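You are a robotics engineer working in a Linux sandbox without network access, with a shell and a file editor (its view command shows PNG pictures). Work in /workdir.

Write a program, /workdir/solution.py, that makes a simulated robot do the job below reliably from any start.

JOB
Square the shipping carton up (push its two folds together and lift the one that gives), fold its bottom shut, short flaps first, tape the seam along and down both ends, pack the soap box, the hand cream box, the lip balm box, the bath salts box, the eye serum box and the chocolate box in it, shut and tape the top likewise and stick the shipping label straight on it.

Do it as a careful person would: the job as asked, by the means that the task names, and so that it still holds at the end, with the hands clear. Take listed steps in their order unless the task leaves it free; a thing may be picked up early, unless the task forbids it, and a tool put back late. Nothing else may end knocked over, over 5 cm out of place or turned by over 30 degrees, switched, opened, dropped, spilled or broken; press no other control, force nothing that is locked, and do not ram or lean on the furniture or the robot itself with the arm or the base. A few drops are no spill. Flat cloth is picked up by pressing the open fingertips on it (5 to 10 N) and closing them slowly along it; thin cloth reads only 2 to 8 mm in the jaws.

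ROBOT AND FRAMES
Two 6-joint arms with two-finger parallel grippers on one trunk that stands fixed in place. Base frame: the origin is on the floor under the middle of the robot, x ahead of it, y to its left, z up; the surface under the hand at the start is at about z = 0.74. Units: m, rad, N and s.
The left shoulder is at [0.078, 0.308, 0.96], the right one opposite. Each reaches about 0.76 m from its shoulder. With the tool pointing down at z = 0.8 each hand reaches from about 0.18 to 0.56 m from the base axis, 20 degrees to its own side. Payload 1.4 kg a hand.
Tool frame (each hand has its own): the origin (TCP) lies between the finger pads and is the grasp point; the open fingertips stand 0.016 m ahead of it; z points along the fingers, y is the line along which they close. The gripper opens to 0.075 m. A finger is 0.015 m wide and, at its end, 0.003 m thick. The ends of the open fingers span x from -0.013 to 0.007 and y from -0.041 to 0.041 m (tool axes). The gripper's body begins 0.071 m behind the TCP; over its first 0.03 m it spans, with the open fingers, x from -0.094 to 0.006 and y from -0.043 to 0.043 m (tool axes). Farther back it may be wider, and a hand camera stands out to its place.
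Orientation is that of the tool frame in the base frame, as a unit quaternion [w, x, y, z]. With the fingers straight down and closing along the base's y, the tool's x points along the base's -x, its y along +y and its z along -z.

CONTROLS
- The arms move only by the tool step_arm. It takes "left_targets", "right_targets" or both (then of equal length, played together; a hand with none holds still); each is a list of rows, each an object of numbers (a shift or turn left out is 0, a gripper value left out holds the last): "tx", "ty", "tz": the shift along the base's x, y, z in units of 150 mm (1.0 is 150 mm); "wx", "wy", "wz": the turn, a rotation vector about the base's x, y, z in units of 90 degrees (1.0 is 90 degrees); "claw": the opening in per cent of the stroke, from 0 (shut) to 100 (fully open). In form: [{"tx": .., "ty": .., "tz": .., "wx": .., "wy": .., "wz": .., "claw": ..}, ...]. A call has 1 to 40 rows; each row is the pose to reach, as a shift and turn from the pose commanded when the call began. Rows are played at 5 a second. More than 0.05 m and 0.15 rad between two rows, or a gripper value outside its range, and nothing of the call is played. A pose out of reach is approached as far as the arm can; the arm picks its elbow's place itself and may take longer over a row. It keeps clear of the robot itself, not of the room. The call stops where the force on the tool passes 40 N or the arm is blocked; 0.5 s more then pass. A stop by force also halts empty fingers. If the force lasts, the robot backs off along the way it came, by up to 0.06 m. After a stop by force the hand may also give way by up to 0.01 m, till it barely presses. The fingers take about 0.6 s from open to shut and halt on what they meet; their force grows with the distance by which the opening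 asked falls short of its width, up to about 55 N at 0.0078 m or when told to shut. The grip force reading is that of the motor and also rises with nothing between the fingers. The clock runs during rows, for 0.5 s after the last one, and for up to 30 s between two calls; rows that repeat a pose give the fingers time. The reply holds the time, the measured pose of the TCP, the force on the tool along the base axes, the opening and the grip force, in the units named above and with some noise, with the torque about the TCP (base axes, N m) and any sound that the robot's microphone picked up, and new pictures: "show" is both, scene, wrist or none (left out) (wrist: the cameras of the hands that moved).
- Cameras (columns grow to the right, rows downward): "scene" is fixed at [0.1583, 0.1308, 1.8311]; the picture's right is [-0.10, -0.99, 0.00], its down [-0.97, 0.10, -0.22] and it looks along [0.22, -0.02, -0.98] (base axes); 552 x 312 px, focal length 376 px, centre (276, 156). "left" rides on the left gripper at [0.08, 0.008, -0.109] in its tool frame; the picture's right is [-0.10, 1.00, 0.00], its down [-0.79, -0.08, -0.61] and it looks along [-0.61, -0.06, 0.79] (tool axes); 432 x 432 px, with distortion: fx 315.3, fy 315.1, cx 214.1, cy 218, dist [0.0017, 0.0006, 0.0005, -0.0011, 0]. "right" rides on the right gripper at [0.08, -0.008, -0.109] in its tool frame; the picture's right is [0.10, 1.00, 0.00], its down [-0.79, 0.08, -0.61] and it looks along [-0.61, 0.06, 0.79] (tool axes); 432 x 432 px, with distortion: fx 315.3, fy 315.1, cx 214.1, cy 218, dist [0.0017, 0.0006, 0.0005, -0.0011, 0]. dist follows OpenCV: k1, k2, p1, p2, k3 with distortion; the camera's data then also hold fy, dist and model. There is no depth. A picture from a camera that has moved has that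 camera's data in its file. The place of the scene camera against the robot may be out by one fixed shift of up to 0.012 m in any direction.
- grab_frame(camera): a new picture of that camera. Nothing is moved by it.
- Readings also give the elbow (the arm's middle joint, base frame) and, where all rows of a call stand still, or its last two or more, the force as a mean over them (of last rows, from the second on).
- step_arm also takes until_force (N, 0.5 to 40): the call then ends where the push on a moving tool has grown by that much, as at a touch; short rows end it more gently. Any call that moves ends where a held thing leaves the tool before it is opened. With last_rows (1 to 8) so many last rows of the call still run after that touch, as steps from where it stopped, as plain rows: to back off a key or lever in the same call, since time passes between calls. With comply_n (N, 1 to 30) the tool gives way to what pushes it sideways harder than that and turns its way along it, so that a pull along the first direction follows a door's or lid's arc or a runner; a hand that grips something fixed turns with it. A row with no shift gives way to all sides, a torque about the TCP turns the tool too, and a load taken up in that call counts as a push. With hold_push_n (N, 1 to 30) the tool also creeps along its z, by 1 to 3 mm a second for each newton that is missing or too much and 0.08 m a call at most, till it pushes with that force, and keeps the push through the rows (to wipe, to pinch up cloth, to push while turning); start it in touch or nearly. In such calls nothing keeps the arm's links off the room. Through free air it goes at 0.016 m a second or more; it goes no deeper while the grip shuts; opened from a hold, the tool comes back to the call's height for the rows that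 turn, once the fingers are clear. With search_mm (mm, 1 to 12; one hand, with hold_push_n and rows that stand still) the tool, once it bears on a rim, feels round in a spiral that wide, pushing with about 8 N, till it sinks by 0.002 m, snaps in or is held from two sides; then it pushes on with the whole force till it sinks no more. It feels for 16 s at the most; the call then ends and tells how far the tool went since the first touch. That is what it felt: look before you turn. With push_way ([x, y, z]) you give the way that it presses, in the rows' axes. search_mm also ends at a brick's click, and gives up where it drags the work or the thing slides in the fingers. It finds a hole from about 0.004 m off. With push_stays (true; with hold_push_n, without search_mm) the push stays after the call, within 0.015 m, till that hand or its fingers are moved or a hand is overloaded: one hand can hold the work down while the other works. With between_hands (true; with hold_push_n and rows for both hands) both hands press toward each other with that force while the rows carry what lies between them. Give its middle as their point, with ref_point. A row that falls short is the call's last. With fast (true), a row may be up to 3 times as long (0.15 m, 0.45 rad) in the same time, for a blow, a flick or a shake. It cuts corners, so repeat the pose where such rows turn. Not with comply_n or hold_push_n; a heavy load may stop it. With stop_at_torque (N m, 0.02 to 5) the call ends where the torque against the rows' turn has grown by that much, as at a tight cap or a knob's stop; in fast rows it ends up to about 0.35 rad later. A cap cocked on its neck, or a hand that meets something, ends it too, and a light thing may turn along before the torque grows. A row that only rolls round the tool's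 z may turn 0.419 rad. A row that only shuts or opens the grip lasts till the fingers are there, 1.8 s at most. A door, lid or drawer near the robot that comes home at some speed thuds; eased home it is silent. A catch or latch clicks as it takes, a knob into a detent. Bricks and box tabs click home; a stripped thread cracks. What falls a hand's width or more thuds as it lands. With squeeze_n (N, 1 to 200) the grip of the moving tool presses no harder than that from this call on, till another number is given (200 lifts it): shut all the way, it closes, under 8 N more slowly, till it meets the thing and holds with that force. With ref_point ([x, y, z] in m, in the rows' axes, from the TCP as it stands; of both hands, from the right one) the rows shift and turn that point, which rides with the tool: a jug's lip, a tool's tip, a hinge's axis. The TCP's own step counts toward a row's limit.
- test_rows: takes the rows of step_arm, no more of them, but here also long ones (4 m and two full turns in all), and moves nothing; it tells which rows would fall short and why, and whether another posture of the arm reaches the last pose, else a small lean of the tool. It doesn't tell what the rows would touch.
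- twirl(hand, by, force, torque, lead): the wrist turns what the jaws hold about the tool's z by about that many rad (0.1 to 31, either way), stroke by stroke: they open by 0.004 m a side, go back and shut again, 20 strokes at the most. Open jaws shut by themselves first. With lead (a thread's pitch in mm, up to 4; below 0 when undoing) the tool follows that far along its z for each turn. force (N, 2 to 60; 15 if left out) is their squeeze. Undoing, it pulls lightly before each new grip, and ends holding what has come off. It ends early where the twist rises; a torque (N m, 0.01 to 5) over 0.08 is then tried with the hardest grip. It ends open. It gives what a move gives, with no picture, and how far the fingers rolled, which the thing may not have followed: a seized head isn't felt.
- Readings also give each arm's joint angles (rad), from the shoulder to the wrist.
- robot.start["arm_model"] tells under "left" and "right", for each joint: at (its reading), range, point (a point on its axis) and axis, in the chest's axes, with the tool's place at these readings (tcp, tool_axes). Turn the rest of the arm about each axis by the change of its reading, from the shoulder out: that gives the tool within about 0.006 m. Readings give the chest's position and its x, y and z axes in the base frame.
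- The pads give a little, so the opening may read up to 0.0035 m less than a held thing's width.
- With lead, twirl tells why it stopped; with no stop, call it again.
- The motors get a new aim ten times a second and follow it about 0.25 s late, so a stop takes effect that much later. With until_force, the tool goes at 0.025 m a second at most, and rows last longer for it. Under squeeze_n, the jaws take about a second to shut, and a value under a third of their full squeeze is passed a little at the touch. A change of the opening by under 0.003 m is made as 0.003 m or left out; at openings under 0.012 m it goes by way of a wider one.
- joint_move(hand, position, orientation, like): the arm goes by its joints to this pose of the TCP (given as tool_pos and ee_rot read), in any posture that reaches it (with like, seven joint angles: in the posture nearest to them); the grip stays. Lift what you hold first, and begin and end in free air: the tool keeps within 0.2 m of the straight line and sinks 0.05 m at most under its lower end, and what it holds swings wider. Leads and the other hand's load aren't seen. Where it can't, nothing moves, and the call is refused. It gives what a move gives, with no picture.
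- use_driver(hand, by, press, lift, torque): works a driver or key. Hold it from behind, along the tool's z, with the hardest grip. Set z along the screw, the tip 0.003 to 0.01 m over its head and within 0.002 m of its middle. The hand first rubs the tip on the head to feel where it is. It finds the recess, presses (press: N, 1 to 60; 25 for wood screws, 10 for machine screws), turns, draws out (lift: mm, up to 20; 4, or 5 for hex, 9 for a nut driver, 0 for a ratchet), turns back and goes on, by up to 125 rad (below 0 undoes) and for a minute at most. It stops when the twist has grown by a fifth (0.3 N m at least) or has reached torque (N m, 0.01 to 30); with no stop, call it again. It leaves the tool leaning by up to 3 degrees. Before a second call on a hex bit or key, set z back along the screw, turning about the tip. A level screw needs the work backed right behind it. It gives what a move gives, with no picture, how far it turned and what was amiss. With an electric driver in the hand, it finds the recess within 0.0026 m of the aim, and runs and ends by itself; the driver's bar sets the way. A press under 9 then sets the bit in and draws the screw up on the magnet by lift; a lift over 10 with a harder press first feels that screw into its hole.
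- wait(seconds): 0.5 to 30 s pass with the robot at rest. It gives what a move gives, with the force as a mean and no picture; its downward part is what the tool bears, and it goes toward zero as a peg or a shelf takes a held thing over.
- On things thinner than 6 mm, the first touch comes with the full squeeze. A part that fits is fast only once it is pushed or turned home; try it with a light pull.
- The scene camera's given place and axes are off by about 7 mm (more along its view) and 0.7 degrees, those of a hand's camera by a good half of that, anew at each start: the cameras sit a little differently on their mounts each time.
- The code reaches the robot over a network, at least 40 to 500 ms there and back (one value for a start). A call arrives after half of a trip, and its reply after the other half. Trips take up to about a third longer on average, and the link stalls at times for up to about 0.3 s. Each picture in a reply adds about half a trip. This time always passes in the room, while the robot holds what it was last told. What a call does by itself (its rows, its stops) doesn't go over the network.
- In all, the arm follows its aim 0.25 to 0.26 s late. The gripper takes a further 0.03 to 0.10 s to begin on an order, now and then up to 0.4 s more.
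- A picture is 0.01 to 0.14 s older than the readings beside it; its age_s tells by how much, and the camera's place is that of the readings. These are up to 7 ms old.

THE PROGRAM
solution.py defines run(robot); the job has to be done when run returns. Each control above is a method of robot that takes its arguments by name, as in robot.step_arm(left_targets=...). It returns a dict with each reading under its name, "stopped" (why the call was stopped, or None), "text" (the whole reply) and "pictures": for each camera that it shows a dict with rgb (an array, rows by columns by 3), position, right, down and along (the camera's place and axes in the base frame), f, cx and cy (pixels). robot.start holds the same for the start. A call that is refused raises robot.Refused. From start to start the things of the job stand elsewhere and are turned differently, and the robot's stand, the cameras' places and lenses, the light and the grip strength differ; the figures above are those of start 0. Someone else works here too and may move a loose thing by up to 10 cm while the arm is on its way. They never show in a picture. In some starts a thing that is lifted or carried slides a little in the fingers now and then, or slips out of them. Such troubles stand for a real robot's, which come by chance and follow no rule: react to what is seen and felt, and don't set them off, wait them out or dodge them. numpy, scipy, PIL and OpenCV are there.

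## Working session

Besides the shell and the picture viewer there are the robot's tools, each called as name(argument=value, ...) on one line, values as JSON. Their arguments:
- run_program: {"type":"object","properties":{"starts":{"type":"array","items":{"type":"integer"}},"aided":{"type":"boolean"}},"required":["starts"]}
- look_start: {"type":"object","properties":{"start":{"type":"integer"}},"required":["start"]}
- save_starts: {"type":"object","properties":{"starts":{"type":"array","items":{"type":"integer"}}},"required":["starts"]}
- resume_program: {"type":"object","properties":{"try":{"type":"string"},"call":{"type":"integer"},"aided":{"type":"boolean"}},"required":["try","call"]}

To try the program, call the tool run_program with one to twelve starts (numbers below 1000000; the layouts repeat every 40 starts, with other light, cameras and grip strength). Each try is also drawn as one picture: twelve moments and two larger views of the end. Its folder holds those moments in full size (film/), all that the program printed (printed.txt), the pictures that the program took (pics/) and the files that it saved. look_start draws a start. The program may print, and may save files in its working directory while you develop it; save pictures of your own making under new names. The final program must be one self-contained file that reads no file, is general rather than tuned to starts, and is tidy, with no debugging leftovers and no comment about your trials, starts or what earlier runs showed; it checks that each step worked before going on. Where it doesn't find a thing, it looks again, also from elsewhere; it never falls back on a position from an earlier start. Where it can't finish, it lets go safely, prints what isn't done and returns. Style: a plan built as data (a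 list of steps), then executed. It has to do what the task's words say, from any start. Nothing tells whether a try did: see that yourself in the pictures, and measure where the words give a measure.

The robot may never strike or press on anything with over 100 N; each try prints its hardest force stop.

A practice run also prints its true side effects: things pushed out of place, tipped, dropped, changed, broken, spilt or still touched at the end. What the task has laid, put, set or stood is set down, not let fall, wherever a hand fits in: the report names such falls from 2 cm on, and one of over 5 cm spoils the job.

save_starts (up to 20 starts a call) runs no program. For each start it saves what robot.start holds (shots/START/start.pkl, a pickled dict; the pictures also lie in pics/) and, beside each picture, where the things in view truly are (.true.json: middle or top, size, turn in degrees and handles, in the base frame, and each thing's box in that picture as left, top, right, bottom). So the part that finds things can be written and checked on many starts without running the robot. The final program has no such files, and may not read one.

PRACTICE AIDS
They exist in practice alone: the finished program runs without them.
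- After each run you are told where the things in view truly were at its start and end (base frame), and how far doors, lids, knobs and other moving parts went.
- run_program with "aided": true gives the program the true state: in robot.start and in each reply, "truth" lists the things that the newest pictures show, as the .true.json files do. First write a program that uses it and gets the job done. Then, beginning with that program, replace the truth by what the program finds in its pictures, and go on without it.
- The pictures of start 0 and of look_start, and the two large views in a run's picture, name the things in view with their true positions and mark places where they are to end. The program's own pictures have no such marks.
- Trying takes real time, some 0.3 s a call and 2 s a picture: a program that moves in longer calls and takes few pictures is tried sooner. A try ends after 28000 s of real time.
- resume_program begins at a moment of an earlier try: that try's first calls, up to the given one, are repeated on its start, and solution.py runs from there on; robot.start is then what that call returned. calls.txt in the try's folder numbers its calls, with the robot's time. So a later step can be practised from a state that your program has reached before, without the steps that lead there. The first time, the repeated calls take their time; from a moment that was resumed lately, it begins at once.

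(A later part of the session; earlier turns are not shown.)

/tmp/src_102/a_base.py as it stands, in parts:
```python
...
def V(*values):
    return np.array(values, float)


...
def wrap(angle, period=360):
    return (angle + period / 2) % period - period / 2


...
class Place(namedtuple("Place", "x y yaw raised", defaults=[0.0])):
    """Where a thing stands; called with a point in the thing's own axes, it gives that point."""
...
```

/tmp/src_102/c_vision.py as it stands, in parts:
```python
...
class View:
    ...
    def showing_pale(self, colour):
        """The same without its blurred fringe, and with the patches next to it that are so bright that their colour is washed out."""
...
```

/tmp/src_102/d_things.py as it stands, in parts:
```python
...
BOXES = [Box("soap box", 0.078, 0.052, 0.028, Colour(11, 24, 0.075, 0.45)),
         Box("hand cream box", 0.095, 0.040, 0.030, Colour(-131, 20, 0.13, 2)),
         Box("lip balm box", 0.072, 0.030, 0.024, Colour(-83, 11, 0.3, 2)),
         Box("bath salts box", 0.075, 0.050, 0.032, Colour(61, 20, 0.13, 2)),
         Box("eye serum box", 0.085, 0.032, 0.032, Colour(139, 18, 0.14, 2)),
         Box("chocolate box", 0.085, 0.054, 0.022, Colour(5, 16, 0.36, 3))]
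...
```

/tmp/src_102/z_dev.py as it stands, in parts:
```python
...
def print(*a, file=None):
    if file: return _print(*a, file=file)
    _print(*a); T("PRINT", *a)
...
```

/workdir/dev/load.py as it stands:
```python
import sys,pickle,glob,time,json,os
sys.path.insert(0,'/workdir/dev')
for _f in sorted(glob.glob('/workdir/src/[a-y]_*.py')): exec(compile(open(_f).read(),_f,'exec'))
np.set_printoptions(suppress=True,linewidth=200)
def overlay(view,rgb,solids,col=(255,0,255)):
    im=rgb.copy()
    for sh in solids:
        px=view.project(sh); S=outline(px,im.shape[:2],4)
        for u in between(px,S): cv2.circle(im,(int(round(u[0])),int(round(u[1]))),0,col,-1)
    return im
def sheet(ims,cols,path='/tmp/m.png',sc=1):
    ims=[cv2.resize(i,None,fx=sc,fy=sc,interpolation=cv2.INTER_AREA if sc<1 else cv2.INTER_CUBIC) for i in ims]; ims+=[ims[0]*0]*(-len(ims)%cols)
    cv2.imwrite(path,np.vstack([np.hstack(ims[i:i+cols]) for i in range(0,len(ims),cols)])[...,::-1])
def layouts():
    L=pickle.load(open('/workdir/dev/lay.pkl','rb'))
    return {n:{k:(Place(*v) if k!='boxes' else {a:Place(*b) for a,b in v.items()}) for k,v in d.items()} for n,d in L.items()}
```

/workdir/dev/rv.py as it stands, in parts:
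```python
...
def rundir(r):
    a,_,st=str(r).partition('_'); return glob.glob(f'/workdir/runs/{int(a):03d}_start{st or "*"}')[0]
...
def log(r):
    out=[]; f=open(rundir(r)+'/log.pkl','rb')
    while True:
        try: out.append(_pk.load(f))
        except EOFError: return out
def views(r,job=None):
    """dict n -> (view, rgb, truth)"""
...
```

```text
truly, at the end (base frame, m): shipping carton middle [0.289, 0.079, 0.79], turned 95.0 degrees; soap box middle [0.398, 0.146, 0.761], turned -173.0 degrees; shipping carton inside top [0.365, 0.085, 0.748], turned 95.0 degrees; hand cream box middle [0.404, 0.043, 0.762], turned -175.0 degrees; lip balm box middle [0.406, 0.089, 0.788], turned -174.0 degrees; bath salts box middle [0.341, 0.033, 0.763], turned -173.0 degrees; eye serum box middle [0.302, 0.138, 0.763], turned -175.0 degrees; chocolate box middle [0.503, 0.548, 0.751], turned -77.0 degrees; shipping label middle [0.252, -0.309, 0.815], turned -96.0 degrees; shipping carton front top flap middle [0.288, 0.079, 0.876], turned to -1.4 degrees (shut 90.0, open 0.0); shipping carton right top flap middle [0.353, 0.23, 0.852], turned to -62.5 degrees (shut 90.0, open 0.0); label feeder middle [0.278, -0.312, 0.777], turned -96.0 degrees; shipping carton right wall middle [0.356, 0.197, 0.79], turned to 89.9 degrees (shut 90.0, open 0.0); shipping carton left top flap middle [0.378, -0.061, 0.849], turned to -66.9 degrees (shut 90.0, open 0.0); shipping carton back top flap middle [0.442, 0.091, 0.876], turned to -0.7 degrees (shut 90.0, open 0.0); shipping carton right bottom flap middle [0.359, 0.158, 0.745], turned to 89.7 degrees (shut 90.0, open 0.0)
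truly, parts that move: shipping carton right wall turns from 90 (shut) to 0 (open) degrees: 2 at the start, 2 to 135 on the way, 89.9 at the end; shipping carton back wall turns from 90 (shut) to 0 (open) degrees: 178 at the start, 45 to 178 on the way, 90.1 at the end; shipping carton right top flap turns from 90 (shut) to 0 (open) degrees: -0 at the start, -106 to 0.2 on the way, -62.5 at the end; shipping carton back bottom flap turns from 90 (shut) to 0 (open) degrees: 0 at the start, -18.2 to 90.3 on the way, 90 at the end; shipping carton back top flap turns from 90 (shut) to 0 (open) degrees: 0 at the start, -1.5 to 1.2 on the way, -0.7 at the end; shipping carton front bottom flap turns from 90 (shut) to 0 (open) degrees: 0 at the start, 0 to 90.4 on the way, 90 at the end; shipping carton left bottom flap turns from 90 (shut) to 0 (open) degrees: 0 at the start, 0 to 139.2 on the way, 89.7 at the end; shipping carton left wall turns from 90 (shut) to 0 (open) degrees: 2 at the start, 2 to 135 on the way, 89.9 at the end
pack the lip balm box: the lip balm box sits askew in the fingers
pack the lip balm box: the lip balm box sits askew in the fingers
pack the lip balm box: that did not work
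pack the lip balm box: that did not work
pack the eye serum box: the eye serum box sits askew in the fingers
pack the eye serum box: that did not work
pack the eye serum box: the eye serum box is not between the fingers
pack the eye serum box: the eye serum box is not between the fingers
pack the eye serum box: the eye serum box is not between the fingers
FAILED pack the eye serum box

start 80: the program ran to its end; ended at 1297 s after 521 calls; force stops 0; side effects: none; picture: runs/102_start80/film.png
truly, at the start (base frame, m): shipping carton middle [0.364, 0.171, 0.742], turned -75.0 degrees; soap box middle [0.318, 0.364, 0.754], turned -83.0 degrees; shipping carton inside top [0.323, 0.16, 0.818], turned -75.0 degrees; hand cream box middle [0.362, 0.515, 0.755], turned -100.0 degrees; lip balm box middle [0.439, 0.337, 0.752], turned -111.0 degrees; bath salts box middle [0.448, 0.441, 0.756], turned -94.0 degrees; eye serum box middle [0.565, 0.31, 0.756], turned -120.0 degrees; chocolate box middle [0.598, 0.461, 0.751], turned -128.0 degrees; shipping carton back bottom flap middle [0.318, 0.004, 0.751], turned to 0.0 degrees (shut 90.0, open 0.0); shipping carton back wall middle [0.401, 0.026, 0.751], turned to 178.0 degrees (shut 90.0, open 0.0); shipping carton front bottom flap middle [0.28, 0.149, 0.742], turned to 0.0 degrees (shut 90.0, open 0.0); shipping carton left bottom flap middle [0.275, 0.184, 0.748], turned to 0.0 degrees (shut 90.0, open 0.0); shipping carton left wall middle [0.355, 0.205, 0.748], turned to 2.0 degrees (shut 90.0, open 0.0); shipping carton back top flap middle [0.485, 0.048, 0.751], turned to 0.0 degrees (shut 90.0, open 0.0); shipping carton front top flap middle [0.447, 0.193, 0.742], turned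 to 0.0 degrees (shut 90.0, open 0.0); shipping carton left top flap middle [0.434, 0.226, 0.748], turned to 0.0 degrees (shut 90.0, open 0.0)
truly, at the end (base frame, m): shipping carton middle [0.507, 0.114, 0.79], turned -76.0 degrees; shipping label middle [0.435, 0.1, 0.84], turned 14.0 degrees; shipping carton left top flap middle [0.414, 0.166, 0.834], turned to 89.9 degrees (shut 90.0, open 0.0); shipping carton back top flap middle [0.395, 0.086, 0.838], turned to 90.2 degrees (shut 90.0, open 0.0); shipping carton left wall middle [0.405, 0.204, 0.79], turned to 89.9 degrees (shut 90.0, open 0.0); shipping carton back wall middle [0.358, 0.076, 0.79], turned to 90.1 degrees (shut 90.0, open 0.0); shipping carton front top flap middle [0.47, 0.104, 0.838], turned to 90.2 degrees (shut 90.0, open 0.0); blue tape gun middle [0.419, -0.227, 0.769], turned -1.0 degrees; shipping carton right top flap middle [0.45, 0.024, 0.834], turned to 89.9 degrees (shut 90.0, open 0.0); label feeder middle [0.475, -0.371, 0.777], turned -84.0 degrees; shipping carton right wall middle [0.459, -0.013, 0.79], turned to 89.9 degrees (shut 90.0, open 0.0)
truly, parts that move: shipping carton back bottom flap turns from 90 (shut) to 0 (open) degrees: 0 at the start, -17.9 to 90.3 on the way, 90 at the end; shipping carton back wall turns from 90 (shut) to 0 (open) degrees: 178 at the start, 45 to 178 on the way, 90.1 at the end; shipping carton front bottom flap turns from 90 (shut) to 0 (open) degrees: 0 at the start, 0 to 90.3 on the way, 90 at the end; shipping carton left bottom flap turns from 90 (shut) to 0 (open) degrees: 0 at the start, 0 to 139.5 on the way, 89.7 at the end; shipping carton left wall turns from 90 (shut) to 0 (open) degrees: 2 at the start, 2 to 135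 on the way, 89.9 at the end; shipping carton back top flap turns from 90 (shut) to 0 (open) degrees: 0 at the start, -2.9 to 90.3 on the way, 90.2 at the end; shipping carton front top flap turns from 90 (shut) to 0 (open) degrees: 0 at the start, -0.1 to 90.4 on the way, 90.2 at the end; shipping carton left top flap turns from 90 (shut) to 0 (open) degrees: 0 at the start, -107.3 to 135.2 on the way, 89.9 at the end
clear the spot to work at: the lip balm box is not between the fingers
ok 521 1297

start 82: the program ran to its end; ended at 1681 s after 665 calls; force stops 0; side effects: none; picture: runs/102_start82/film.png
truly, at the start (base frame, m): shipping carton middle [0.391, 0.054, 0.742], turned -116.0 degrees; soap box middle [0.265, 0.262, 0.754], turned -66.0 degrees; shipping carton inside top [0.353, 0.072, 0.818], turned -116.0 degrees; hand cream box middle [0.277, 0.342, 0.755], turned -94.0 degrees; lip balm box middle [0.39, 0.243, 0.752], turned -76.0 degrees; bath salts box middle [0.397, 0.382, 0.756], turned -80.0 degrees; eye serum box middle [0.554, 0.255, 0.756], turned -100.0 degrees; chocolate box middle [0.511, 0.329, 0.751], turned -78.0 degrees; shipping label middle [0.424, -0.462, 0.815], turned -96.0 degrees; shipping carton back bottom flap middle [0.248, -0.044, 0.751], turned to 0.0 degrees (shut 90.0, open 0.0); shipping carton back wall middle [0.326, -0.081, 0.751], turned to 178.0 degrees (shut 90.0, open 0.0); shipping carton front bottom flap middle [0.313, 0.091, 0.742], turned to 0.0 degrees (shut 90.0, open 0.0); shipping carton left bottom flap middle [0.332, 0.121, 0.748], turned to 0.0 degrees (shut 90.0, open 0.0); shipping carton left wall middle [0.406, 0.085, 0.748], turned to 2.0 degrees (shut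 90.0, open 0.0); shipping carton back top flap middle [0.403, -0.119, 0.751], turned to 0.0 degrees (shut 90.0, open 0.0); shipping carton front top flap middle [0.468, 0.016, 0.742], turned to 0.0 degrees (shut 90.0, open 0.0)
truly, at the end (base frame, m): shipping carton middle [0.481, 0.048, 0.79], turned -83.0 degrees; shipping label middle [0.408, 0.043, 0.84], turned 7.0 degrees; shipping carton left top flap middle [0.395, 0.111, 0.834], turned to 89.9 degrees (shut 90.0, open 0.0); shipping carton back top flap middle [0.366, 0.033, 0.838], turned to 90.1 degrees (shut 90.0, open 0.0); shipping carton left wall middle [0.39, 0.149, 0.79], turned to 90.0 degrees (shut 90.0, open 0.0); shipping carton back wall middle [0.328, 0.028, 0.79], turned to 90.0 degrees (shut 90.0, open 0.0); shipping carton right top flap middle [0.414, -0.035, 0.834], turned to 89.9 degrees (shut 90.0, open 0.0); shipping carton front top flap middle [0.443, 0.043, 0.838], turned to 90.2 degrees (shut 90.0, open 0.0); shipping carton right wall middle [0.419, -0.073, 0.79], turned to 90.0 degrees (shut 90.0, open 0.0); blue tape gun middle [0.431, -0.288, 0.769], turned -4.0 degrees
truly, parts that move: shipping carton back bottom flap turns from 90 (shut) to 0 (open) degrees: 0 at the start, -19 to 90.4 on the way, 90 at the end; shipping carton back wall turns from 90 (shut) to 0 (open) degrees: 178 at the start, 45 to 178 on the way, 90 at the end; shipping carton front bottom flap turns from 90 (shut) to 0 (open) degrees: 0 at the start, -1.4 to 90.3 on the way, 90 at the end; shipping carton left bottom flap turns from 90 (shut) to 0 (open) degrees: 0 at the start, 0 to 140.3 on the way, 89.7 at the end; shipping carton left wall turns from 90 (shut) to 0 (open) degrees: 2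 at the start, 2 to 135 on the way, 90 at the end; shipping carton back top flap turns from 90 (shut) to 0 (open) degrees: 0 at the start, -3.8 to 90.4 on the way, 90.1 at the end; shipping carton front top flap turns from 90 (shut) to 0 (open) degrees: 0 at the start, -1 to 90.3 on the way, 90.2 at the end; shipping carton right bottom flap turns from 90 (shut) to 0 (open) degrees: -0 at the start, -0 to 139 on the way, 89.7 at the end
clear the spot to work at: the lip balm box is not between the fingers
tape the bottom from one end: the tape does not hold the flaps shut
tape the bottom from one end: the tape does not hold the flaps shut
tape the bottom from one end: the tape does not hold the flaps shut
ok 665 1681

start 67: the program ran to its end; ended at 289 s after 151 calls; force stops 0; side effects: none; picture: runs/102_start67/film.png
truly, at the start (base frame, m): shipping carton middle [0.437, 0.056, 0.742], turned -103.0 degrees; soap box middle [0.321, 0.267, 0.754], turned -62.0 degrees; shipping carton inside top [0.396, 0.065, 0.818], turned -103.0 degrees; hand cream box middle [0.328, 0.382, 0.755], turned -108.0 degrees; lip balm box middle [0.472, 0.254, 0.752], turned -112.0 degrees; bath salts box middle [0.447, 0.403, 0.756], turned -87.0 degrees; eye serum box middle [0.606, 0.206, 0.756], turned -90.0 degrees; chocolate box middle [0.598, 0.384, 0.751], turned -86.0 degrees; shipping label middle [0.383, -0.474, 0.815], turned -86.0 degrees; shipping carton back bottom flap middle [0.319, -0.071, 0.751], turned to 0.0 degrees (shut 90.0, open 0.0); shipping carton front bottom flap middle [0.353, 0.075, 0.742], turned to 0.0 degrees (shut 90.0, open 0.0); shipping carton back wall middle [0.404, -0.09, 0.751], turned to 178.0 degrees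 (shut 90.0, open 0.0); shipping carton left bottom flap middle [0.365, 0.108, 0.748], turned to 0.0 degrees (shut 90.0, open 0.0); shipping carton left wall middle [0.445, 0.09, 0.748], turned to 2.0 degrees (shut 90.0, open 0.0); shipping carton back top flap middle [0.488, -0.11, 0.751], turned to 0.0 degrees (shut 90.0, open 0.0); shipping carton front top flap middle [0.521, 0.036, 0.742], turned to 0.0 degrees (shut 90.0, open 0.0)
truly, at the end (base frame, m): shipping carton middle [0.328, 0.137, 0.758], turned -106.0 degrees; soap box middle [0.32, 0.269, 0.754], turned -63.0 degrees; shipping carton inside top [0.284, 0.138, 0.834], turned -106.0 degrees; hand cream box middle [0.328, 0.382, 0.755], turned -108.0 degrees; lip balm box middle [0.439, 0.318, 0.752], turned -90.0 degrees; bath salts box middle [0.447, 0.403, 0.756], turned -87.0 degrees; eye serum box middle [0.393, 0.483, 0.756], turned -90.0 degrees; chocolate box middle [0.598, 0.384, 0.751], turned -86.0 degrees; shipping label middle [0.383, -0.474, 0.815], turned -86.0 degrees; shipping carton left bottom flap middle [0.258, 0.193, 0.787], turned to 0.2 degrees (shut 90.0, open 0.0); shipping carton front bottom flap middle [0.245, 0.161, 0.758], turned to -0.3 degrees (shut 90.0, open 0.0); shipping carton left wall middle [0.337, 0.17, 0.787], turned to 15.4 degrees (shut 90.0, open 0.0); shipping carton back bottom flap middle [0.203, 0.018, 0.78], turned to 0.1 degrees (shut 90.0, open 0.0); shipping carton left top flap middle [0.416, 0.146, 0.787], turned to -0.0 degrees (shut 90.0, open 0.0); shipping carton back wall middle [0.285, -0.007, 0.78], turned to 164.6 degrees (shut 90.0, open 0.0); shipping carton right bottom flap middle [0.197, -0.016, 0.751], turned to -0.1 degrees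 (shut 90.0, open 0.0)
truly, parts that move: shipping carton back bottom flap turns from 90 (shut) to 0 (open) degrees: 0 at the start, 0 to 0.1 on the way, 0.1 at the end; shipping carton front bottom flap turns from 90 (shut) to 0 (open) degrees: 0 at the start, -0.3 to 0 on the way, -0.3 at the end; shipping carton back wall turns from 90 (shut) to 0 (open) degrees: 178 at the start, 164.6 to 178 on the way, 164.6 at the end; shipping carton left bottom flap turns from 90 (shut) to 0 (open) degrees: 0 at the start, 0 to 0.2 on the way, 0.2 at the end; shipping carton left wall turns from 90 (shut) to 0 (open) degrees: 2 at the start, 2 to 15.4 on the way, 15.4 at the end; shipping carton back top flap turns from 90 (shut) to 0 (open) degrees: 0 at the start, 0 to 0.2 on the way, 0.2 at the end; shipping carton front top flap turns from 90 (shut) to 0 (open) degrees: 0 at the start, 0 to 1 on the way, 1 at the end; shipping carton right bottom flap turns from 90 (shut) to 0 (open) degrees: -0 at the start, -0.1 to -0 on the way, -0.1 at the end
square the carton up: that did not work
withdraw: the move was stopped: out of reach
bring the flat carton within easy reach: the carton does not lie flat
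bring the flat carton within easy reach: the carton does not lie flat
bring the flat carton within easy reach: the carton does not lie flat
bring the flat carton within easy reach: the carton does not lie flat
bring the flat carton within easy reach: the carton does not lie flat
FAILED bring the flat carton within easy reach
```

```bash
cd /workdir && cat src/i_pack.py
```

```text
# ---------------------------------------------------------------- packing

# Where each box goes: how far across and along the carton, and how high above its floor.  The ends take one layer only,
# since the short flaps dip in there.  The hand is nearly as long as the carton, hence the grasp's tilt and offset.
Berth = namedtuple("Berth", "across along level tilt offset play crosswise", defaults=[0.012, False])
BERTHS = {"soap box": Berth(0.032, 0.047, 0, 0, -0.014), "hand cream box": Berth(0.038, -0.051, 0, 8, 0.026),
          "lip balm box": Berth(0.043, -0.002, 0.03, 4, 0, 0.0035), "bath salts box": Berth(-0.033, -0.045, 0, 8, 0.02),
          "eye serum box": Berth(-0.042, 0.05, 0, 0, -0.016), "chocolate box": Berth(-0.019, 0, 0.032, 0, 0.02, 0.01, True)}
FLOOR = 2 * CARD_THICKNESS
HAND_OUTLINE = np.array([(x, side * y, z) for x, y, z in ((-0.094, 0.05, -0.08), (-0.045, 0.055, -0.1), (0.006, 0.05, -0.1),
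                                                          (0.06, 0.02, -0.12), (0.11, 0.02, -0.135)) for side in (1, -1)])
SPREAD_CARTON = block((-0.08, -0.178, 0), (0.08, 0.178, 0))


def box_grasp(tilt, offset):
    return Grasp(Ry(-tilt) @ DOWN, V(-offset, 0, 0.025), TABLE)


def packing_grasp(box):
    return box_grasp(*BERTHS[box.name][3:5])


def reaches(job, target):
    return job.rig.arms["left"].margin(target) > 0.03 and np.allclose(clear_of_shelf(target).R, target.R)


def grasp_for(job, box, place):
    """The grasp for packing if the arm reaches the box so, else the most upright one that it can take."""
    grasps = [packing_grasp(box)] + [box_grasp(tilt, np.clip(tilt / 60, -0.3, 0.25) * box.length)
                                     for tilt in sorted(range(-39, 49, 3), key=abs)]
    return next((grasp for grasp in grasps if all(reaches(job, grasp.lying(place, up)) for up in (0, 0.02))), grasps[-1])


def hand_room(job, grasp, place):
    """How far the hand that takes a box at this place is from the carton with its flaps spread."""
    target, carton = grasp.lying(place), job.carton.place if job.hinge == HINGE_TOP_UP else job.spot._replace(yaw=10)
    return gap(HAND_OUTLINE @ target.R.T + target.position, carton.carry(SPREAD_CARTON))


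def free_place(job, box, held):
    """Where the box can lie within easy reach: on the known part of the table, or else on a box that is packed later."""
    rest = [other for other in BOXES if other != box]
    solids = [job.boxes[other.name].carry(box_solid(other)) for other in rest]
    solids += [] if job.carton else [job.flat.carry(block((-0.124, -FOLD - 0.04, 0), (0.124, FOLD + 0.04, 0.01)))]
    rim = np.array([(x * (box.length / 2 + 0.005), y * (box.width / 2 + 0.02), 0) for x in (-1, -0.5, 0, 0.5, 1) for y in (-1, 0, 1)])
    wanted, (x0, x1, y1) = packing_grasp(box), job.bench

    def merit(place):
        if not reaches(job, held.lying(place)):
            return -9
        rooms = [hand_room(job, grasp, place) - 0.01 for grasp in (held, wanted)]
        rooms += [gap(place.carry(rim), solid) for solid in solids if not place.raised or solid[:, 2].max() > place.raised + 0.011]
        return (min(*rooms, 5 * min(rooms), 0.015) + 0.015 * reaches(job, wanted.lying(place, 0.04)) - 0.012 * bool(place.raised)
                - 0.02 * place.distance(Place(0.4, 0.38, 0)) - 0.00005 * abs(place.yaw))

    grid = itertools.product(np.arange(x0, x1, 0.015), np.arange(y1, 0.26, -0.015), (-20, 0, 20))
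    tops = [job.boxes[other.name]._replace(raised=other.height) for other in rest
            if BOXES.index(other) > BOXES.index(box) and not job.boxes[other.name].raised]
    return max([Place(*place) for place in grid] + tops, key=merit)


def is_inside(job, place):
    return job.hinge == HINGE_TOP_UP and place.distance(job.carton.place) < 0.1


def sees_box(job, box, views, region, levels):
    """Find the box in these views: flat at one of these levels, or else on its side or its end at the lowest."""
    side, end = box._replace(width=box.height, height=box.width), Box(box.name, box.width, box.height, box.length, box.colour)
    fits = []
    for shape, level in [(box, level) for level in levels] + [(side, min(levels)), (end, min(levels))]:
        fit = find_box(views, shape, region, level)
        if found(fit, 35) and (level == min(levels) or any(other.distance(Place(*fit.x)) < 0.065 and other.raised < level
                                                          for name, other in job.boxes.items() if name != box.name)):
            fits.append((fit.share + 0.1 * (not fits), shape, Place(*fit.x[:2], wrap(fit.x[2], 180), level)))
            if fits[0][0] > 1:
                break
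    if fits:
        _, job.shapes[box.name], job.boxes[box.name] = max(fits)
    return bool(fits)


def sees_box_inside(job, box):
    """Look into the carton from above, and find both the carton and the box."""
    views = []
    for x, y, roll in ((-0.09, 0, 45), (-0.04, 0.04, 60)):
        views += look(job.rig, left=(job.carton.place(x, y, 1.14), job.carton.place(z=0.8), roll))
        levels = sorted({FLOOR + level for level in (0, BERTHS[box.name].level or 0.03)}, reverse=BERTHS[box.name].level > 0)
        if sees_carton(job, views) and sees_box(job, box, views, around(job.carton.place, 0.11), levels):
            return is_inside(job, job.boxes[box.name])
    return False


def look_at_box(job, box):
    """Find the box anew; if it lies outside the carton, end with the open fingers over it."""
    rig = job.rig
    for _ in range(4):
        old = job.boxes[box.name]
        if not is_inside(job, old):
            rig.swing(left=backed(grasp_for(job, box, old).lying(old, 0.03), 0.12, STROKE))
            if sees_box(job, box, [rig.view("left")], around(old, 0.12), sorted({old.raised, 0}, reverse=True)):
                new = job.boxes[box.name]
                if new.distance(old) < 0.01 and abs(new.yaw - old.yaw) < 10:
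                    return
                continue
        if job.hinge == HINGE_TOP_UP and sees_box_inside(job, box):
            return
        if not any(sees_box(job, box, views["left"][-3:], BOX_REGION, (0, 0.03)) for views in survey(job, ["left"])):
            break
    raise Trouble(f"the {box.name} is not to be seen")


def topple(job, box):
    """Draw a fingertip over the top of a box that stands on its side or its end, so that it falls flat where there is room."""
    place, shape = job.boxes[box.name], job.shapes[box.name]
    inside, half = is_inside(job, place), shape.width / 2
    others = [job.boxes[other.name].carry(box_solid(other)) for other in BOXES if other != box]
    others += [] if inside else [(job.carton.place if job.carton else job.flat).carry(SPREAD_CARTON)]

    def room(way):
        landing = place.carry(block((-shape.length / 2, way * half, 0), (shape.length / 2, way * (half + shape.height), 0)))
        middle = job.carton.place if inside else Place(0.44, 0.38, 0)
        return min(0.01, *(gap(landing, other) for other in others)) - (0.5 if inside else 0.1) * math.dist(landing.mean(0), middle())

    def tipped(angle, force, up=0):
        top = V(0, way * half, TABLE + place.raised + up) + Rx(-way * angle) @ V(0, -way * 0.007, shape.height)
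        return aim(place(*top), slant("left", 0, 15, 0), -force * UP, claw=0)

    way = max((1, -1), key=room)
    job.rig.swing(left=tipped(0, 0, 0.17 - shape.height))
    job.rig.go("left", tipped(0, 0, 0.012), step=0.02)
    job.rig.settle(left=tipped(0, 0, 0.012))
    job.rig.go("left", tipped(0, 0), tipped(0, 2.5), tipped(20, 2), tipped(45, 1), tipped(55, 0, 0.02), step=0.005)
    job.rig.go("left", tipped(55, 0, 0.15), step=0.025)


def find_flat_box(job, box):
    for _ in range(3):
        look_at_box(job, box)
        if job.shapes[box.name] == box:
            return
        topple(job, box)
    raise Trouble(f"the {box.name} does not lie flat")


def holds_box(rig, box):
    return abs(rig.opening("left") + 0.0015 - box.width) < 0.005


def box_slippage(job, box):
    if not holds_box(job.rig, box):
        raise Trouble(f"the {box.name} slipped out")
    view = job.rig.view("left")
    return slippage(job, "left", job.held["left"], box_solid(box), view, view.showing_pale(box.colour))


def close_on_box(job, box, grasp, target, opening):
    rig = job.rig
    rig.move({"left": backed(target, 0.04, opening), "step": 0.02}, {"left": target}, step=0.008)
    rig.settle(left=target)
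    rig.grip("left", 0, squeeze_n=25)
    if not holds_box(rig, box):
        rig.grip("left", opening, squeeze_n=200)
        raise Trouble(f"the {box.name} is not between the fingers")
    job.held["left"] = grasp


def pick_box(job, box):
    place = job.boxes[box.name]
    grasp = grasp_for(job, box, place)
    close_on_box(job, box, grasp, grasp.lying(place), box.width + 0.02)
    job.rig.go("left", grasp.lying(place, 0.03))


def set_down(job, box, target, gape):
    rig, above = job.rig, target.shifted(0.012 * UP)
    rig.go("left", above)
    rig.settle(left=above)
    if not holds_box(rig, box):
        raise Trouble(f"the {box.name} slipped out")
    rig.go("left", rig.aims["left"].shifted(-0.016 * UP), step=0.005)
    rig.grip("left", box.width + gape, squeeze_n=200)
    del job.held["left"]


def put_aside(job, box):
    """Lay the box that is held at a free place."""
    rig, grasp = job.rig, job.held["left"]
    place = free_place(job, box, grasp)
    rise = max(TABLE + 0.075 + max(other.raised for other in (place, *job.boxes.values())) - rig.point("left")[2], 0)
    lifted = rig.aims["left"].shifted(rise * UP)
    rig.go("left", lifted, grasp.lying(place, lifted.position[2] - grasp.lying(place).position[2]), step=0.025)
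    box_slippage(job, box)
    set_down(job, box, job.held["left"].lying(place), 0.016)
    job.boxes[box.name] = place
    rig.go("left", backed(rig.aims["left"], 0.06), step=0.02)


def crowding(job):
    """The boxes that could not be picked up once the carton stands at its spot."""
    return [box for box in BOXES if hand_room(job, grasp_for(job, box, job.boxes[box.name]), job.boxes[box.name]) < 0.004]


def clear_spot(job):
    for box in crowding(job):
        if "left" not in job.held:
            find_flat_box(job, box)
            pick_box(job, box)
        put_aside(job, box)


def berth_of(job, box):
    berth, carton = BERTHS[box.name], job.carton.place
    return Place(*carton(berth.across, berth.along)[:2], carton.yaw - 90 * (not berth.crosswise), FLOOR + berth.level)


def way_in(job, box, grasp, place):
    """Aims that lead from over the carton to the box at this place in it.

    The fingers slant towards the wall, since they are thick at the root; the box touches down on its inner edge.
    """
    carton, crosswise = job.carton.place, BERTHS[box.name].crosswise
    across, along, _ = (place() - carton()) @ carton.axes
    edge = V(0, 0 if crosswise else -np.sign(across) * box.width / 2, 0)
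    shaft = Place(*carton(across * crosswise, 0.2 * along)[:2], place.yaw)
    return [grasp.lying(shaft, up) for up in (0.165, place.raised + 0.095)] + [
        grasp.aim(place(*edge) + (TABLE + up) * UP, place.axes @ Rx(-13 * np.sign(edge[1])), edge, weight=0) for up in (0.045, 0)]


def fetch(job, box):
    """Take the box as its berth needs, by way of a free place if it lies out of reach for that, and hold it over the carton."""
    rig, grasp = job.rig, packing_grasp(box)
    if "left" in job.held:
        put_aside(job, box)
    find_flat_box(job, box)
    place, berth = job.boxes[box.name], berth_of(job, box)
    if is_inside(job, place):
        over, *further, target = way_in(job, box, grasp, place._replace(yaw=berth.yaw + wrap(place.yaw - berth.yaw, 180)))
        rig.swing(left=over._replace(claw=box.width + 0.012))
        rig.go("left", *further, step=0.015)
        close_on_box(job, box, grasp, target, box.width + 0.012)
        rig.go("left", *further[::-1], over, step=0.015)
        return
    pick_box(job, box)
    if not np.allclose(job.held["left"].axes, grasp.axes):
        put_aside(job, box)
        find_flat_box(job, box)
        pick_box(job, box)
    rig.go("left", grasp.lying(job.boxes[box.name]._replace(raised=0.165)),
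           grasp.lying(Place(*job.carton.place(0, 0.2)[:2], mix(berth.yaw, 0, 0.3), 0.17)), step=0.025)


def pack(job, box):
    fetch(job, box)
    rig, place = job.rig, berth_of(job, box)
    rig.go("left", way_in(job, box, job.held["left"], place)[0], step=0.025)
    slip = box_slippage(job, box)
    if slip is not None and (slip > (0.009, 0.009, 10)).any():
        raise Trouble(f"the {box.name} sits askew in the fingers")
    over, *further, target = way_in(job, box, job.held["left"], place)
    job.boxes[box.name] = place
    rig.go("left", *further, step=0.015)
    set_down(job, box, target, 0.007)
    rig.move({"left": backed(target, 0.04)}, {"left": further[0], "step": 0.02}, {"left": over, "step": 0.025})


def is_packed(job, box):
    if not sees_box_inside(job, box) or job.shapes[box.name] != box:
        return False
    place, berth = job.boxes[box.name], berth_of(job, box)
    across, along, _ = (place() - berth()) @ job.carton.place.axes
    return abs(across) < 0.012 and abs(along) < BERTHS[box.name].play and abs(wrap(place.yaw - berth.yaw, 180)) < 12
```

View /workdir/runs/102_start60/film.png

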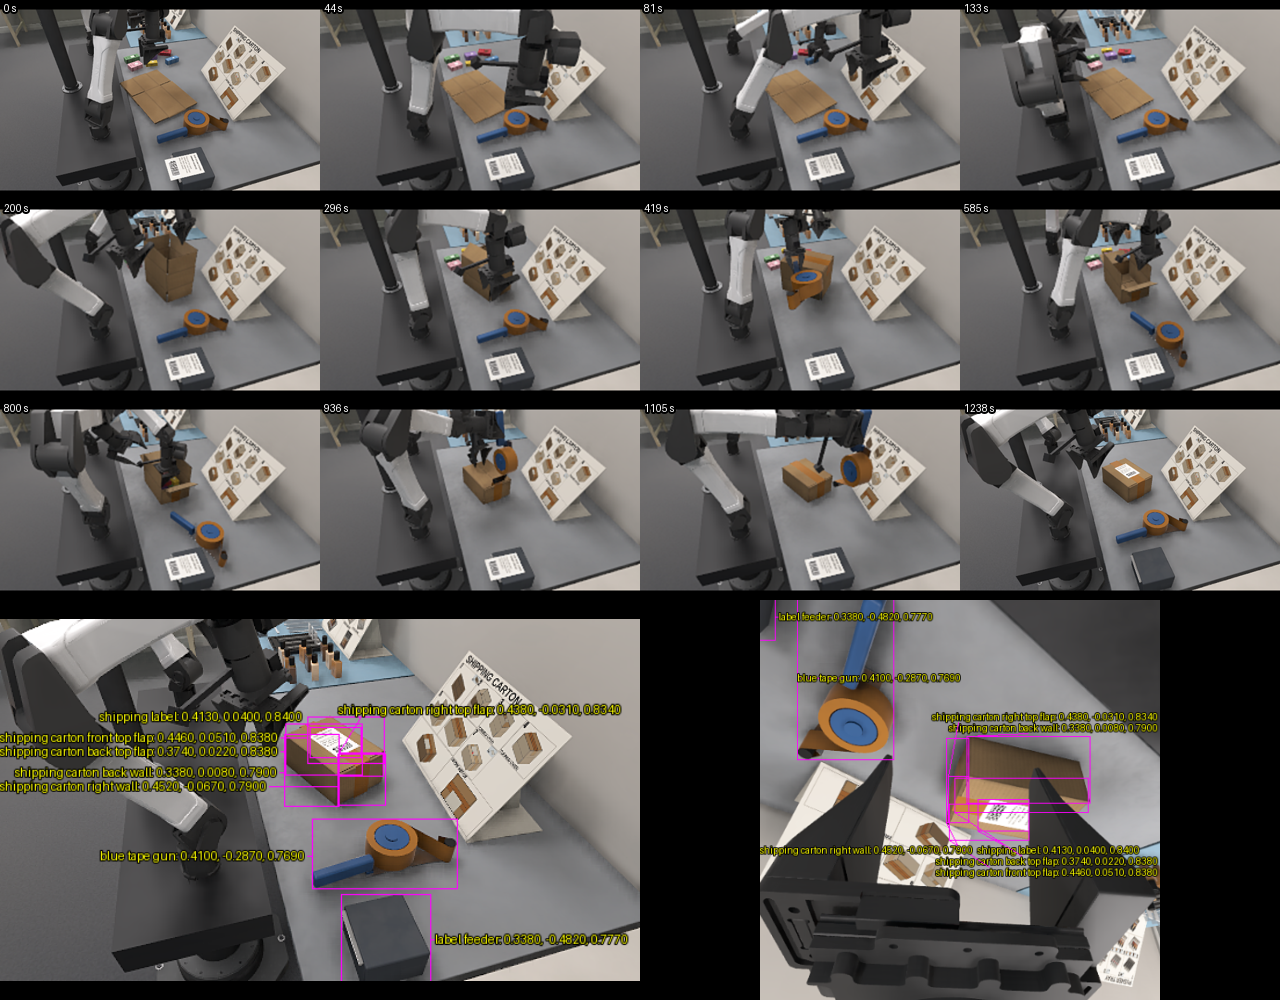

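```bash
cd /workdir && cat dev/s.sh; cat > dev/pk.py <<'E'
"""pk.py RUN_START box : the packing of one box, with its true place in the carton's axes"""
exec(open('/workdir/dev/rv.py').read())
import re
r,name=sys.argv[1],sys.argv[2]
L={e['n']:e for e in log(r)}; on=False; C=None
for line in open(rundir(r)+'/trace.txt'):
    line=line.rstrip()
    if line.startswith('===='):
        if 'withdraw' not in line: on=('pack the '+name) in line
    m=re.match(r'\[(\d+)\] (left|right|scene) t=',line)
    if m:
        tr=L[int(m[1])].get('truth') or []
        ins=next((t for t in tr if t['name']=='shipping carton inside'),None); c=next((t for t in tr if t['name']=='shipping carton'),None)
        if ins and c: C=Place(*ins['top'][:2],wrap(c['yaw']+90,180))
        b=next((t for t in tr if t['name'].startswith(name)),None)
        line=line.split(' t=')[0]+(f" C{np.round(C[:3],3)}" if C else '')+(f" box{b['centre']} y{b['yaw']} t{b.get('tilt')} rel{(((V(*b['centre'])-C())@C.axes)*1000).round()[:2]} dy{wrap(b['yaw']-C.yaw+90,180):.0f}" if b and C else '')
    if on and (len(sys.argv)<4 or not re.match(r'\[\d+\] t=',line)): print(line[:170])
E
python3 dev/pk.py 102_54 "lip balm" | head -90
```

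```text
#!/bin/bash
# s.sh RUN_START FROMSTEP [count]: compact trace from a step on
r=${1%_*}; st=${1#*_}; d=/workdir/runs/$(printf %03d $r)_start$st
sed 's/label\[[^]]*\] y[-0-9.]* t0//; s/feeder\[[^]]*\] y[-0-9.]* t0//; s/ in\[[^]]*\]//; s/ [BLR]w[89][0-9.]*//g; s/ op0//g; s/ op75//g; s/ r[01] / /g; s/  */ /g; s/\[ /[/g; s/ \]/]/g' $d/trace.txt | ( [ -z "$B" ] && sed 's/ [FLRB]b[-0-9.]*//g' || sed 's/ [FLRB]t[-0-9.]*//g' ) | ( [ -z "$X" ] && sed -E 's/ (soap|hand|lip|bath|eye|chocolate)\[[^]]*\] y[-0-9.]* t[0-9]*//g' || cat ) | ( [ -z "$F" ] && grep -v "^ fit" || cat ) | awk -v k="$2" '$1=="====" && $2==k {on=1} on' | cut -c1-${W:-190} | tail -n +${4:-1} | head -${3:-40}
==== 17 pack the lip balm box
[264] t=677 | l [0.417 0.355 0.915] e[-0 -2  0] r0 F[3 0 0] op75
[265] left C[0.401 0.084 6.   ] box[0.427, 0.354, 0.752] y-106.0 t90 rel[ 54. 266.] dy-22
    fit [  0.427   0.357 -15.18 ] share 1.00 n 63
[266] t=680 | l [0.429 0.357 0.769] e[1 0 4] r0 F[-1  0  0] op50
[267] t=681 | l [0.427 0.357 0.764] e[1 1 3] r0 F[1 1 0] op50
[268] t=683 | l [0.426 0.357 0.763] e[0 1 2] r0 F[1 1 1] op29
[269] t=684 | l [0.425 0.357 0.791] e[-3  0 -4] r0 F[-2 -1 -1] op29
[270] t=687 | l [0.371 0.288 0.934] e[-0  2 -1] r1 F[ 2 -0 -2] op29
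[271] t=690 | l [0.395 0.089 0.93 ] e[0 3 0] r1 F[-3  3 -1] op29
[272] left C[0.401 0.084 6.   ] box[0.397, 0.089, 0.92] y-173.0 t90 rel[-3.  5.] dy-89
    fit [ 0.002 -0.011 23.712] share 0.62 n 63
    GRASP left [ 1.5 10.9 23.7]
PRINT pack the lip balm box: the lip balm box sits askew in the fingers
==== None withdraw
[274] t=693 | l [0.394 0.09  0.945] e[-1  1 -3] r0 F[-3  2 -1] op29 | r [ 0.225 -0.044  1.05 ] e[-0  0 -3] r1 F[ 0 -0  0] op75
[275] t=698 | r [ 0.177 -0.229  1.059] e[-0  0 -1] r1 F[ 1 -0  1] op75
[276] t=703 | r [ 0.244 -0.041  1.025] e[ 2 -2  2] r1 F[0 3 2] op75
[277] right C[0.401 0.084 6.   ] box[0.397, 0.089, 0.935] y-173.0 t90 rel[-3.  5.] dy-89
[278] t=705 | r [ 0.319 -0.056  1.005] e[-1  1  1] r1 F[-2 -0 -1] op75
[279] right C[0.401 0.084 6.   ] box[0.397, 0.089, 0.936] y-173.0 t90 rel[-3.  5.] dy-89
    fit [  0.401   0.09    6.367   0.049 -61.014 -64.111  -1.223  -1.22 ] share 0.70 n 195
==== 17 pack the lip balm box
[280] t=710 | l [0.342 0.351 0.947] e[-1 -1 -1] r1 F[-2 -0 -0] op29
[281] left C[0.401 0.084 6.   ] box[0.343, 0.352, 0.934] y-91.0 t113 rel[-30. 273.] dy-7
    fit [-0.    -0.002 -0.602] share 0.68 n 69
    GRASP left [0.1 1.7 0.6]
[282] t=713 | l [0.345 0.353 0.792] e[2 1 2] r0 F[ 1 -0 -1] op29
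[283] t=714 | l [0.342 0.351 0.788] e[1 0 1] r0 F[-2 -0  1] op29
[284] t=715 | l [0.342 0.352 0.788] e[-0  0 -1] r0 F[-1 -0  0] op29
[285] t=716 | l [0.343 0.352 0.776] e[1 0 3] r0 F[1 0 3] op29
[286] t=718 | l [0.343 0.353 0.776] e[1 1 3] r0 F[-1  0  1] op46
[287] t=719 | l [0.359 0.352 0.826] e[-3  1 -3] r1 F[-0  1 -1] op46
[288] t=721 | l [0.331 0.351 0.915] e[-0 -0  0] r0 F[1 0 1] op75
[289] left C[0.401 0.084 6.   ] box[0.339, 0.352, 0.752] y-90.0 t90 rel[-34. 273.] dy-6
    fit [0.34  0.352 0.56 ] share 1.00 n 63
[290] t=724 | l [0.34  0.353 0.768] e[1 1 3] r0 F[-1  0  1] op50
[291] t=725 | l [0.339 0.352 0.765] e[0 2 3] r0 F[-0 -0  0] op50
[292] t=727 | l [0.337 0.352 0.763] e[-2  2  1] r0 F[-1  1  0] op29
[293] t=728 | l [0.337 0.352 0.793] e[-3  0 -2] r0 F[ 1 -1 -1] op29
[294] t=732 | l [0.379 0.29  0.935] e[-1  2 -0] r1 F[ 0  1 -0] op29
[295] t=734 | l [0.401 0.09  0.93 ] e[-1  1 -0] r1 F[ 1 -1 -0] op29
[296] left C[0.401 0.084 6.   ] box[0.403, 0.09, 0.918] y-174.0 t89 rel[3. 6.] dy-90
    fit [ 0.005  0.001 -4.681] share 0.79 n 81
    GRASP left [5.  0.7 4.7]
[297] t=737 | l [0.43  0.09  0.824] e[ 0 -1  2] r0 F[ 2 -2 -0] op29
[298] t=738 | l [0.43  0.089 0.793] e[ 0 -2  4] r1 F[2 0 0] op29
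[299] t=739 | l [0.429 0.091 0.788] e[-1 -2  3] r0 F[ 1 -0 -1] op29
[300] t=740 | l [0.428 0.091 0.776] e[-1 -2  7] r0 F[-1  1  4] op29
[301] t=742 | l [0.429 0.092 0.772] e[-1 -1  2] r0 F[ 1 -0  1] op37
[302] t=744 | l [0.4   0.095 0.928] e[-1  1 -0] r0 F[-2  0 -1] op37
[303] t=749 | l [0.386 0.094 1.022] e[ 4 -3 -2] r2 F[-1  0 -1] op75
[304] left C[0.401 0.084 6.   ] box[0.439, 0.097, 0.789] y-174.0 t87 rel[39.  9.] dy-90
    fit [  0.393   0.087   6.867   0.033 -63.398 -62.987  -0.634   2.645] share 0.95 n 148
    fit [ 0.434  0.095 96.916] share 0.80 n 35
    fit [ 0.435  0.095 97.603] share 0.79 n 34
    fit [ 0.448  0.093 95.301] share 0.68 n 27
    fit [ 0.441  0.093 86.84 ] share 0.47 n 19
    fit [ 0.448  0.093 97.895] share 0.65 n 26
    fit [  0.441   0.099 108.544] share 0.38 n 14
    fit [ 0.433  0.077 67.548] share 0.41 n 13
    fit [ 0.42   0.075 89.746] share 0.42 n 10
PRINT pack the lip balm box: that did not work
==== None withdraw
[306] t=752 | l [0.394 0.097 1.061] e[ 7 -3 -2] r7 F[-0  1 -1] op75 GIVE6 | r [ 0.309 -0.071  1.037] e[-1  1 -3] r1 F[-0  0 -1] op75
[307] t=755 | l [0.179 0.231 1.062] e[-0 -0  2] r0 F[ 0 -0  0] op75 | r [ 0.177 -0.227  1.062] e[0 2 2] r0 F[ 0 -0  0] op75
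[308] t=760 | l [0.251 0.201 1.038] e[-1  0  1] r1 F[ 0 -1  1] op75 | r [ 0.24  -0.039  1.027] e[-0 -0  4] r1 F[0 0 1] op75
[309] left C[0.401 0.084 6.   ] box[0.439, 0.097, 0.789] y-174.0 t87 rel[39.  9.] dy-90
[310] right C[0.401 0.084 6.   ] box[0.439, 0.097, 0.789] y-174.0 t87 rel[39.  9.] dy-90
    fit [  0.4     0.091   6.513   0.073 -71.447 -64.581  -0.981   0.143] share 0.90 n 227
==== 17 pack the lip balm box
[311] t=766 | l [0.383 0.096 1.024] e[ 3 -1 -0] r2 F[-4  1 -2] op75
[312] left C[0.401 0.084 6.   ] box[0.439, 0.097, 0.789] y-174.0 t87 rel[39.  9.] dy-90
    fit [  0.395   0.087   6.839   0.018 -69.799 -63.377  -0.416   2.602] share 0.96 n 150
    fit [  0.436   0.096 -83.275] share 0.82 n 36
    fit [ 0.436  0.096 96.677] share 0.82 n 36
    fit [ 0.436  0.096 97.443] share 0.77 n 33
    fit [ 0.436  0.096 97.39 ] share 0.77 n 33
    fit [ 0.45   0.094 95.576] share 0.65 n 26
    fit [ 0.45   0.094 95.486] share 0.65 n 26
    fit [ 0.441  0.093 90.046] share 0.47 n 19
    fit [ 0.415  0.035 69.882] share 0.16 n 7
    fit [ 0.45   0.094 97.524] share 0.65 n 26
    fit [  0.417   0.035 -26.483] share 0.05 n 2
    fit [ 0.435  0.098 91.362] share 0.46 n 17
    fit [  0.443   0.099 108.861] share 0.38 n 14
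    fit [  0.439   0.083 -59.937] share 0.30 n 9
    fit [  0.397   0.043 -31.97 ] share 0.06 n 2
    fit [ 0.424  0.093 94.951] share 0.12 n 3
    fit [  0.396   0.042 -47.239] share 0.12 n 3
```

```bash
cd /workdir && cat > /tmp/a.py <<'E'
exec(open('/workdir/dev/rv.py').read())
vs=views('102_54'); box=BOXES[2]; ims=[]
for n in (272,281,296,304):
    v=vs[n]; ims.append(v.rgb)
for n in (272,281,296,304):
    v=vs[n]; ims.append(cv2.cvtColor(np.uint8(np.nan_to_num(v.showing_pale(box.colour),nan=0.4)*255),cv2.COLOR_GRAY2RGB))
sheet(ims,4)
E
python3 /tmp/a.py; python3 dev/pk.py 102_54 "lip balm" | tail -n +91 | grep -v "  fit" | cut -c1-130 | head -70
```

```text
[313] t=771 | l [0.394 0.088 0.932] e[-1  0  2] r1 F[-2  2 -0] op42
[314] t=773 | l [0.42  0.094 0.823] e[-1 -0  1] r1 F[ 2 -2  0] op42
[315] t=775 | l [0.421 0.092 0.781] e[ 0 -2  4] r0 F[-1 -0  1] op42
[316] t=776 | l [0.425 0.091 0.78 ] e[ 5 -5  6] r1 F[ 1 -2  2] op42
[317] t=776 | l [0.427 0.092 0.778] e[11 -7  8] r3 F[ 3 -2  2] op42
[318] t=780 | l [0.425 0.093 0.783] e[ 9 -5 13] r3 F[-1 -0  4] op0
[319] t=781 | l [0.421 0.095 0.779] e[ 5 -4  9] r2 F[-1 -1  2] op42
PRINT pack the lip balm box: the lip balm box is not between the fingers
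==== None withdraw
[321] t=785 | l [0.42  0.1   0.945] e[ 1  1 -3] r0 F[ 1 -1  1] op54 | r [ 0.216 -0.05   1.055] e[ 1 -0 -1] r1 F[ 0 -1 -1] op75
[322] t=790 | l [0.181 0.231 1.063] e[ 2 -1  2] r0 F[-1 -1  1] op75 | r [ 0.178 -0.228  1.059] e[ 1  1 -1] r1 F[-0  1 -1] op75
[323] t=795 | l [0.254 0.201 1.039] e[-1  0  2] r0 F[ 1 -0  2] op75 | r [ 0.242 -0.04   1.024] e[-0 -2  1] r1 F[-0  1  1] op75
[324] left C[0.401 0.084 6.   ] box[0.457, 0.1, 0.788] y-174.0 t88 rel[57. 10.] dy-90
[325] right C[0.401 0.084 6.   ] box[0.457, 0.1, 0.788] y-174.0 t88 rel[57. 10.] dy-90
==== 17 pack the lip balm box
[326] t=800 | l [0.386 0.093 1.026] e[ 6 -3  1] r2 F[-5  1 -3] op75
[327] left C[0.401 0.084 6.   ] box[0.457, 0.1, 0.788] y-174.0 t88 rel[57. 10.] dy-90
[328] t=805 | l [0.393 0.09  0.933] e[0 1 3] r1 F[-2 -0  0] op42
[329] t=808 | l [0.436 0.096 0.826] e[-0 -2  4] r0 F[ 1 -2  1] op42
[330] t=810 | l [0.435 0.097 0.782] e[-1 -1  5] r0 F[-1  0  1] op42
[331] t=810 | l [0.436 0.098 0.779] e[-2 -1  7] r0 F[ 1 -1  1] op42
[332] t=811 | l [0.436 0.098 0.778] e[-2 -1  8] r0 F[-2  1  3] op42
[333] NOTE ['stopped in row 3 (left hand): the held thing left the tool; the commanded pose is now the measured one']
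[333] t=814 | l [0.441 0.096 0.788] e[ 3 -2 18] r2 F[ 2 -1  1] op0 stopped in row 3 (left hand): the held thing left the tool; the
PRINT pack the lip balm box: the move was stopped: stopped in row 3 (left hand): the held thing left the tool; the commanded pose 
==== None withdraw
[335] t=818 | l [0.438 0.099 0.939] e[-0 -0 -9] r1 F[ 0  1 -2] op12 | r [ 0.217 -0.05   1.051] e[ 0  1 -3] r1 F[-0  0  0] op75
[336] t=823 | l [0.181 0.23  1.057] e[ 2 -1 -4] r1 F[ 0 -0 -1] op75 | r [ 0.178 -0.229  1.059] e[ 1  0 -1] r1 F[-1 -1 -1] op75
[339] t=830 | l [0.252 0.202 1.039] e[-1 -0  2] r1 F[0 0 1] op75 | r [ 0.241 -0.039  1.024] e[ 0 -1  1] r1 F[-0  1  1] op75
[340] left C[0.409 0.085 6.   ] box[0.465, 0.101, 0.787] y-174.0 t89 rel[57. 10.] dy-90
[341] right C[0.409 0.085 6.   ] box[0.465, 0.101, 0.787] y-174.0 t89 rel[57. 10.] dy-90
==== 17 pack the lip balm box
[342] t=835 | l [0.393 0.095 1.024] e[ 6 -3  0] r2 F[-0  0  0] op75
[343] left C[0.409 0.085 6.   ] box[0.465, 0.101, 0.787] y-174.0 t89 rel[57. 10.] dy-90
[344] t=840 | l [0.401 0.089 0.933] e[ 0 -0  3] r1 F[-2  1 -1] op42
[345] t=842 | l [0.444 0.097 0.827] e[ 0 -2  5] r0 F[0 0 1] op42
[346] t=844 | l [0.442 0.099 0.781] e[-2  0  4] r1 F[-2  0  1] op42
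[347] t=845 | l [0.442 0.099 0.778] e[-3  0  5] r1 F[-2  0  2] op41
[348] t=846 | l [0.442 0.099 0.778] e[-4  0  5] r1 F[-3 -0  2] op41
[349] t=849 | l [0.45  0.096 0.784] e[ 3 -3 12] r1 F[-1 -0  4] op0
[350] t=851 | l [0.451 0.097 0.783] e[ 4 -2 11] r1 F[-0 -1  1] op42
PRINT pack the lip balm box: the lip balm box is not between the fingers
==== None withdraw
[352] t=855 | l [0.451 0.099 0.944] e[ 2 -0 -4] r1 F[-1  2 -1] op54 | r [ 0.217 -0.048  1.048] e[ 1  1 -4] r1 F[ 1  0 -1] op75
[353] t=860 | l [0.18  0.231 1.063] e[ 1 -1  2] r0 F[ 0 -2  2] op75 | r [ 0.178 -0.229  1.059] e[ 1 -0 -1] r1 F[-0  1  1] op75
[354] t=864 | l [0.263 0.201 1.039] e[-0 -1 -0] r1 F[ 1 -0  2] op75 | r [ 0.248 -0.039  1.027] e[-1 -3  3] r1 F[ 0 -1  1] op75
[355] left C[0.409 0.085 6.   ] box[0.477, 0.1, 0.787] y-176.0 t90 rel[69.  8.] dy88
[356] right C[0.409 0.085 6.   ] box[0.477, 0.1, 0.787] y-176.0 t90 rel[69.  8.] dy88
PRINT FAILED pack the lip balm box
```

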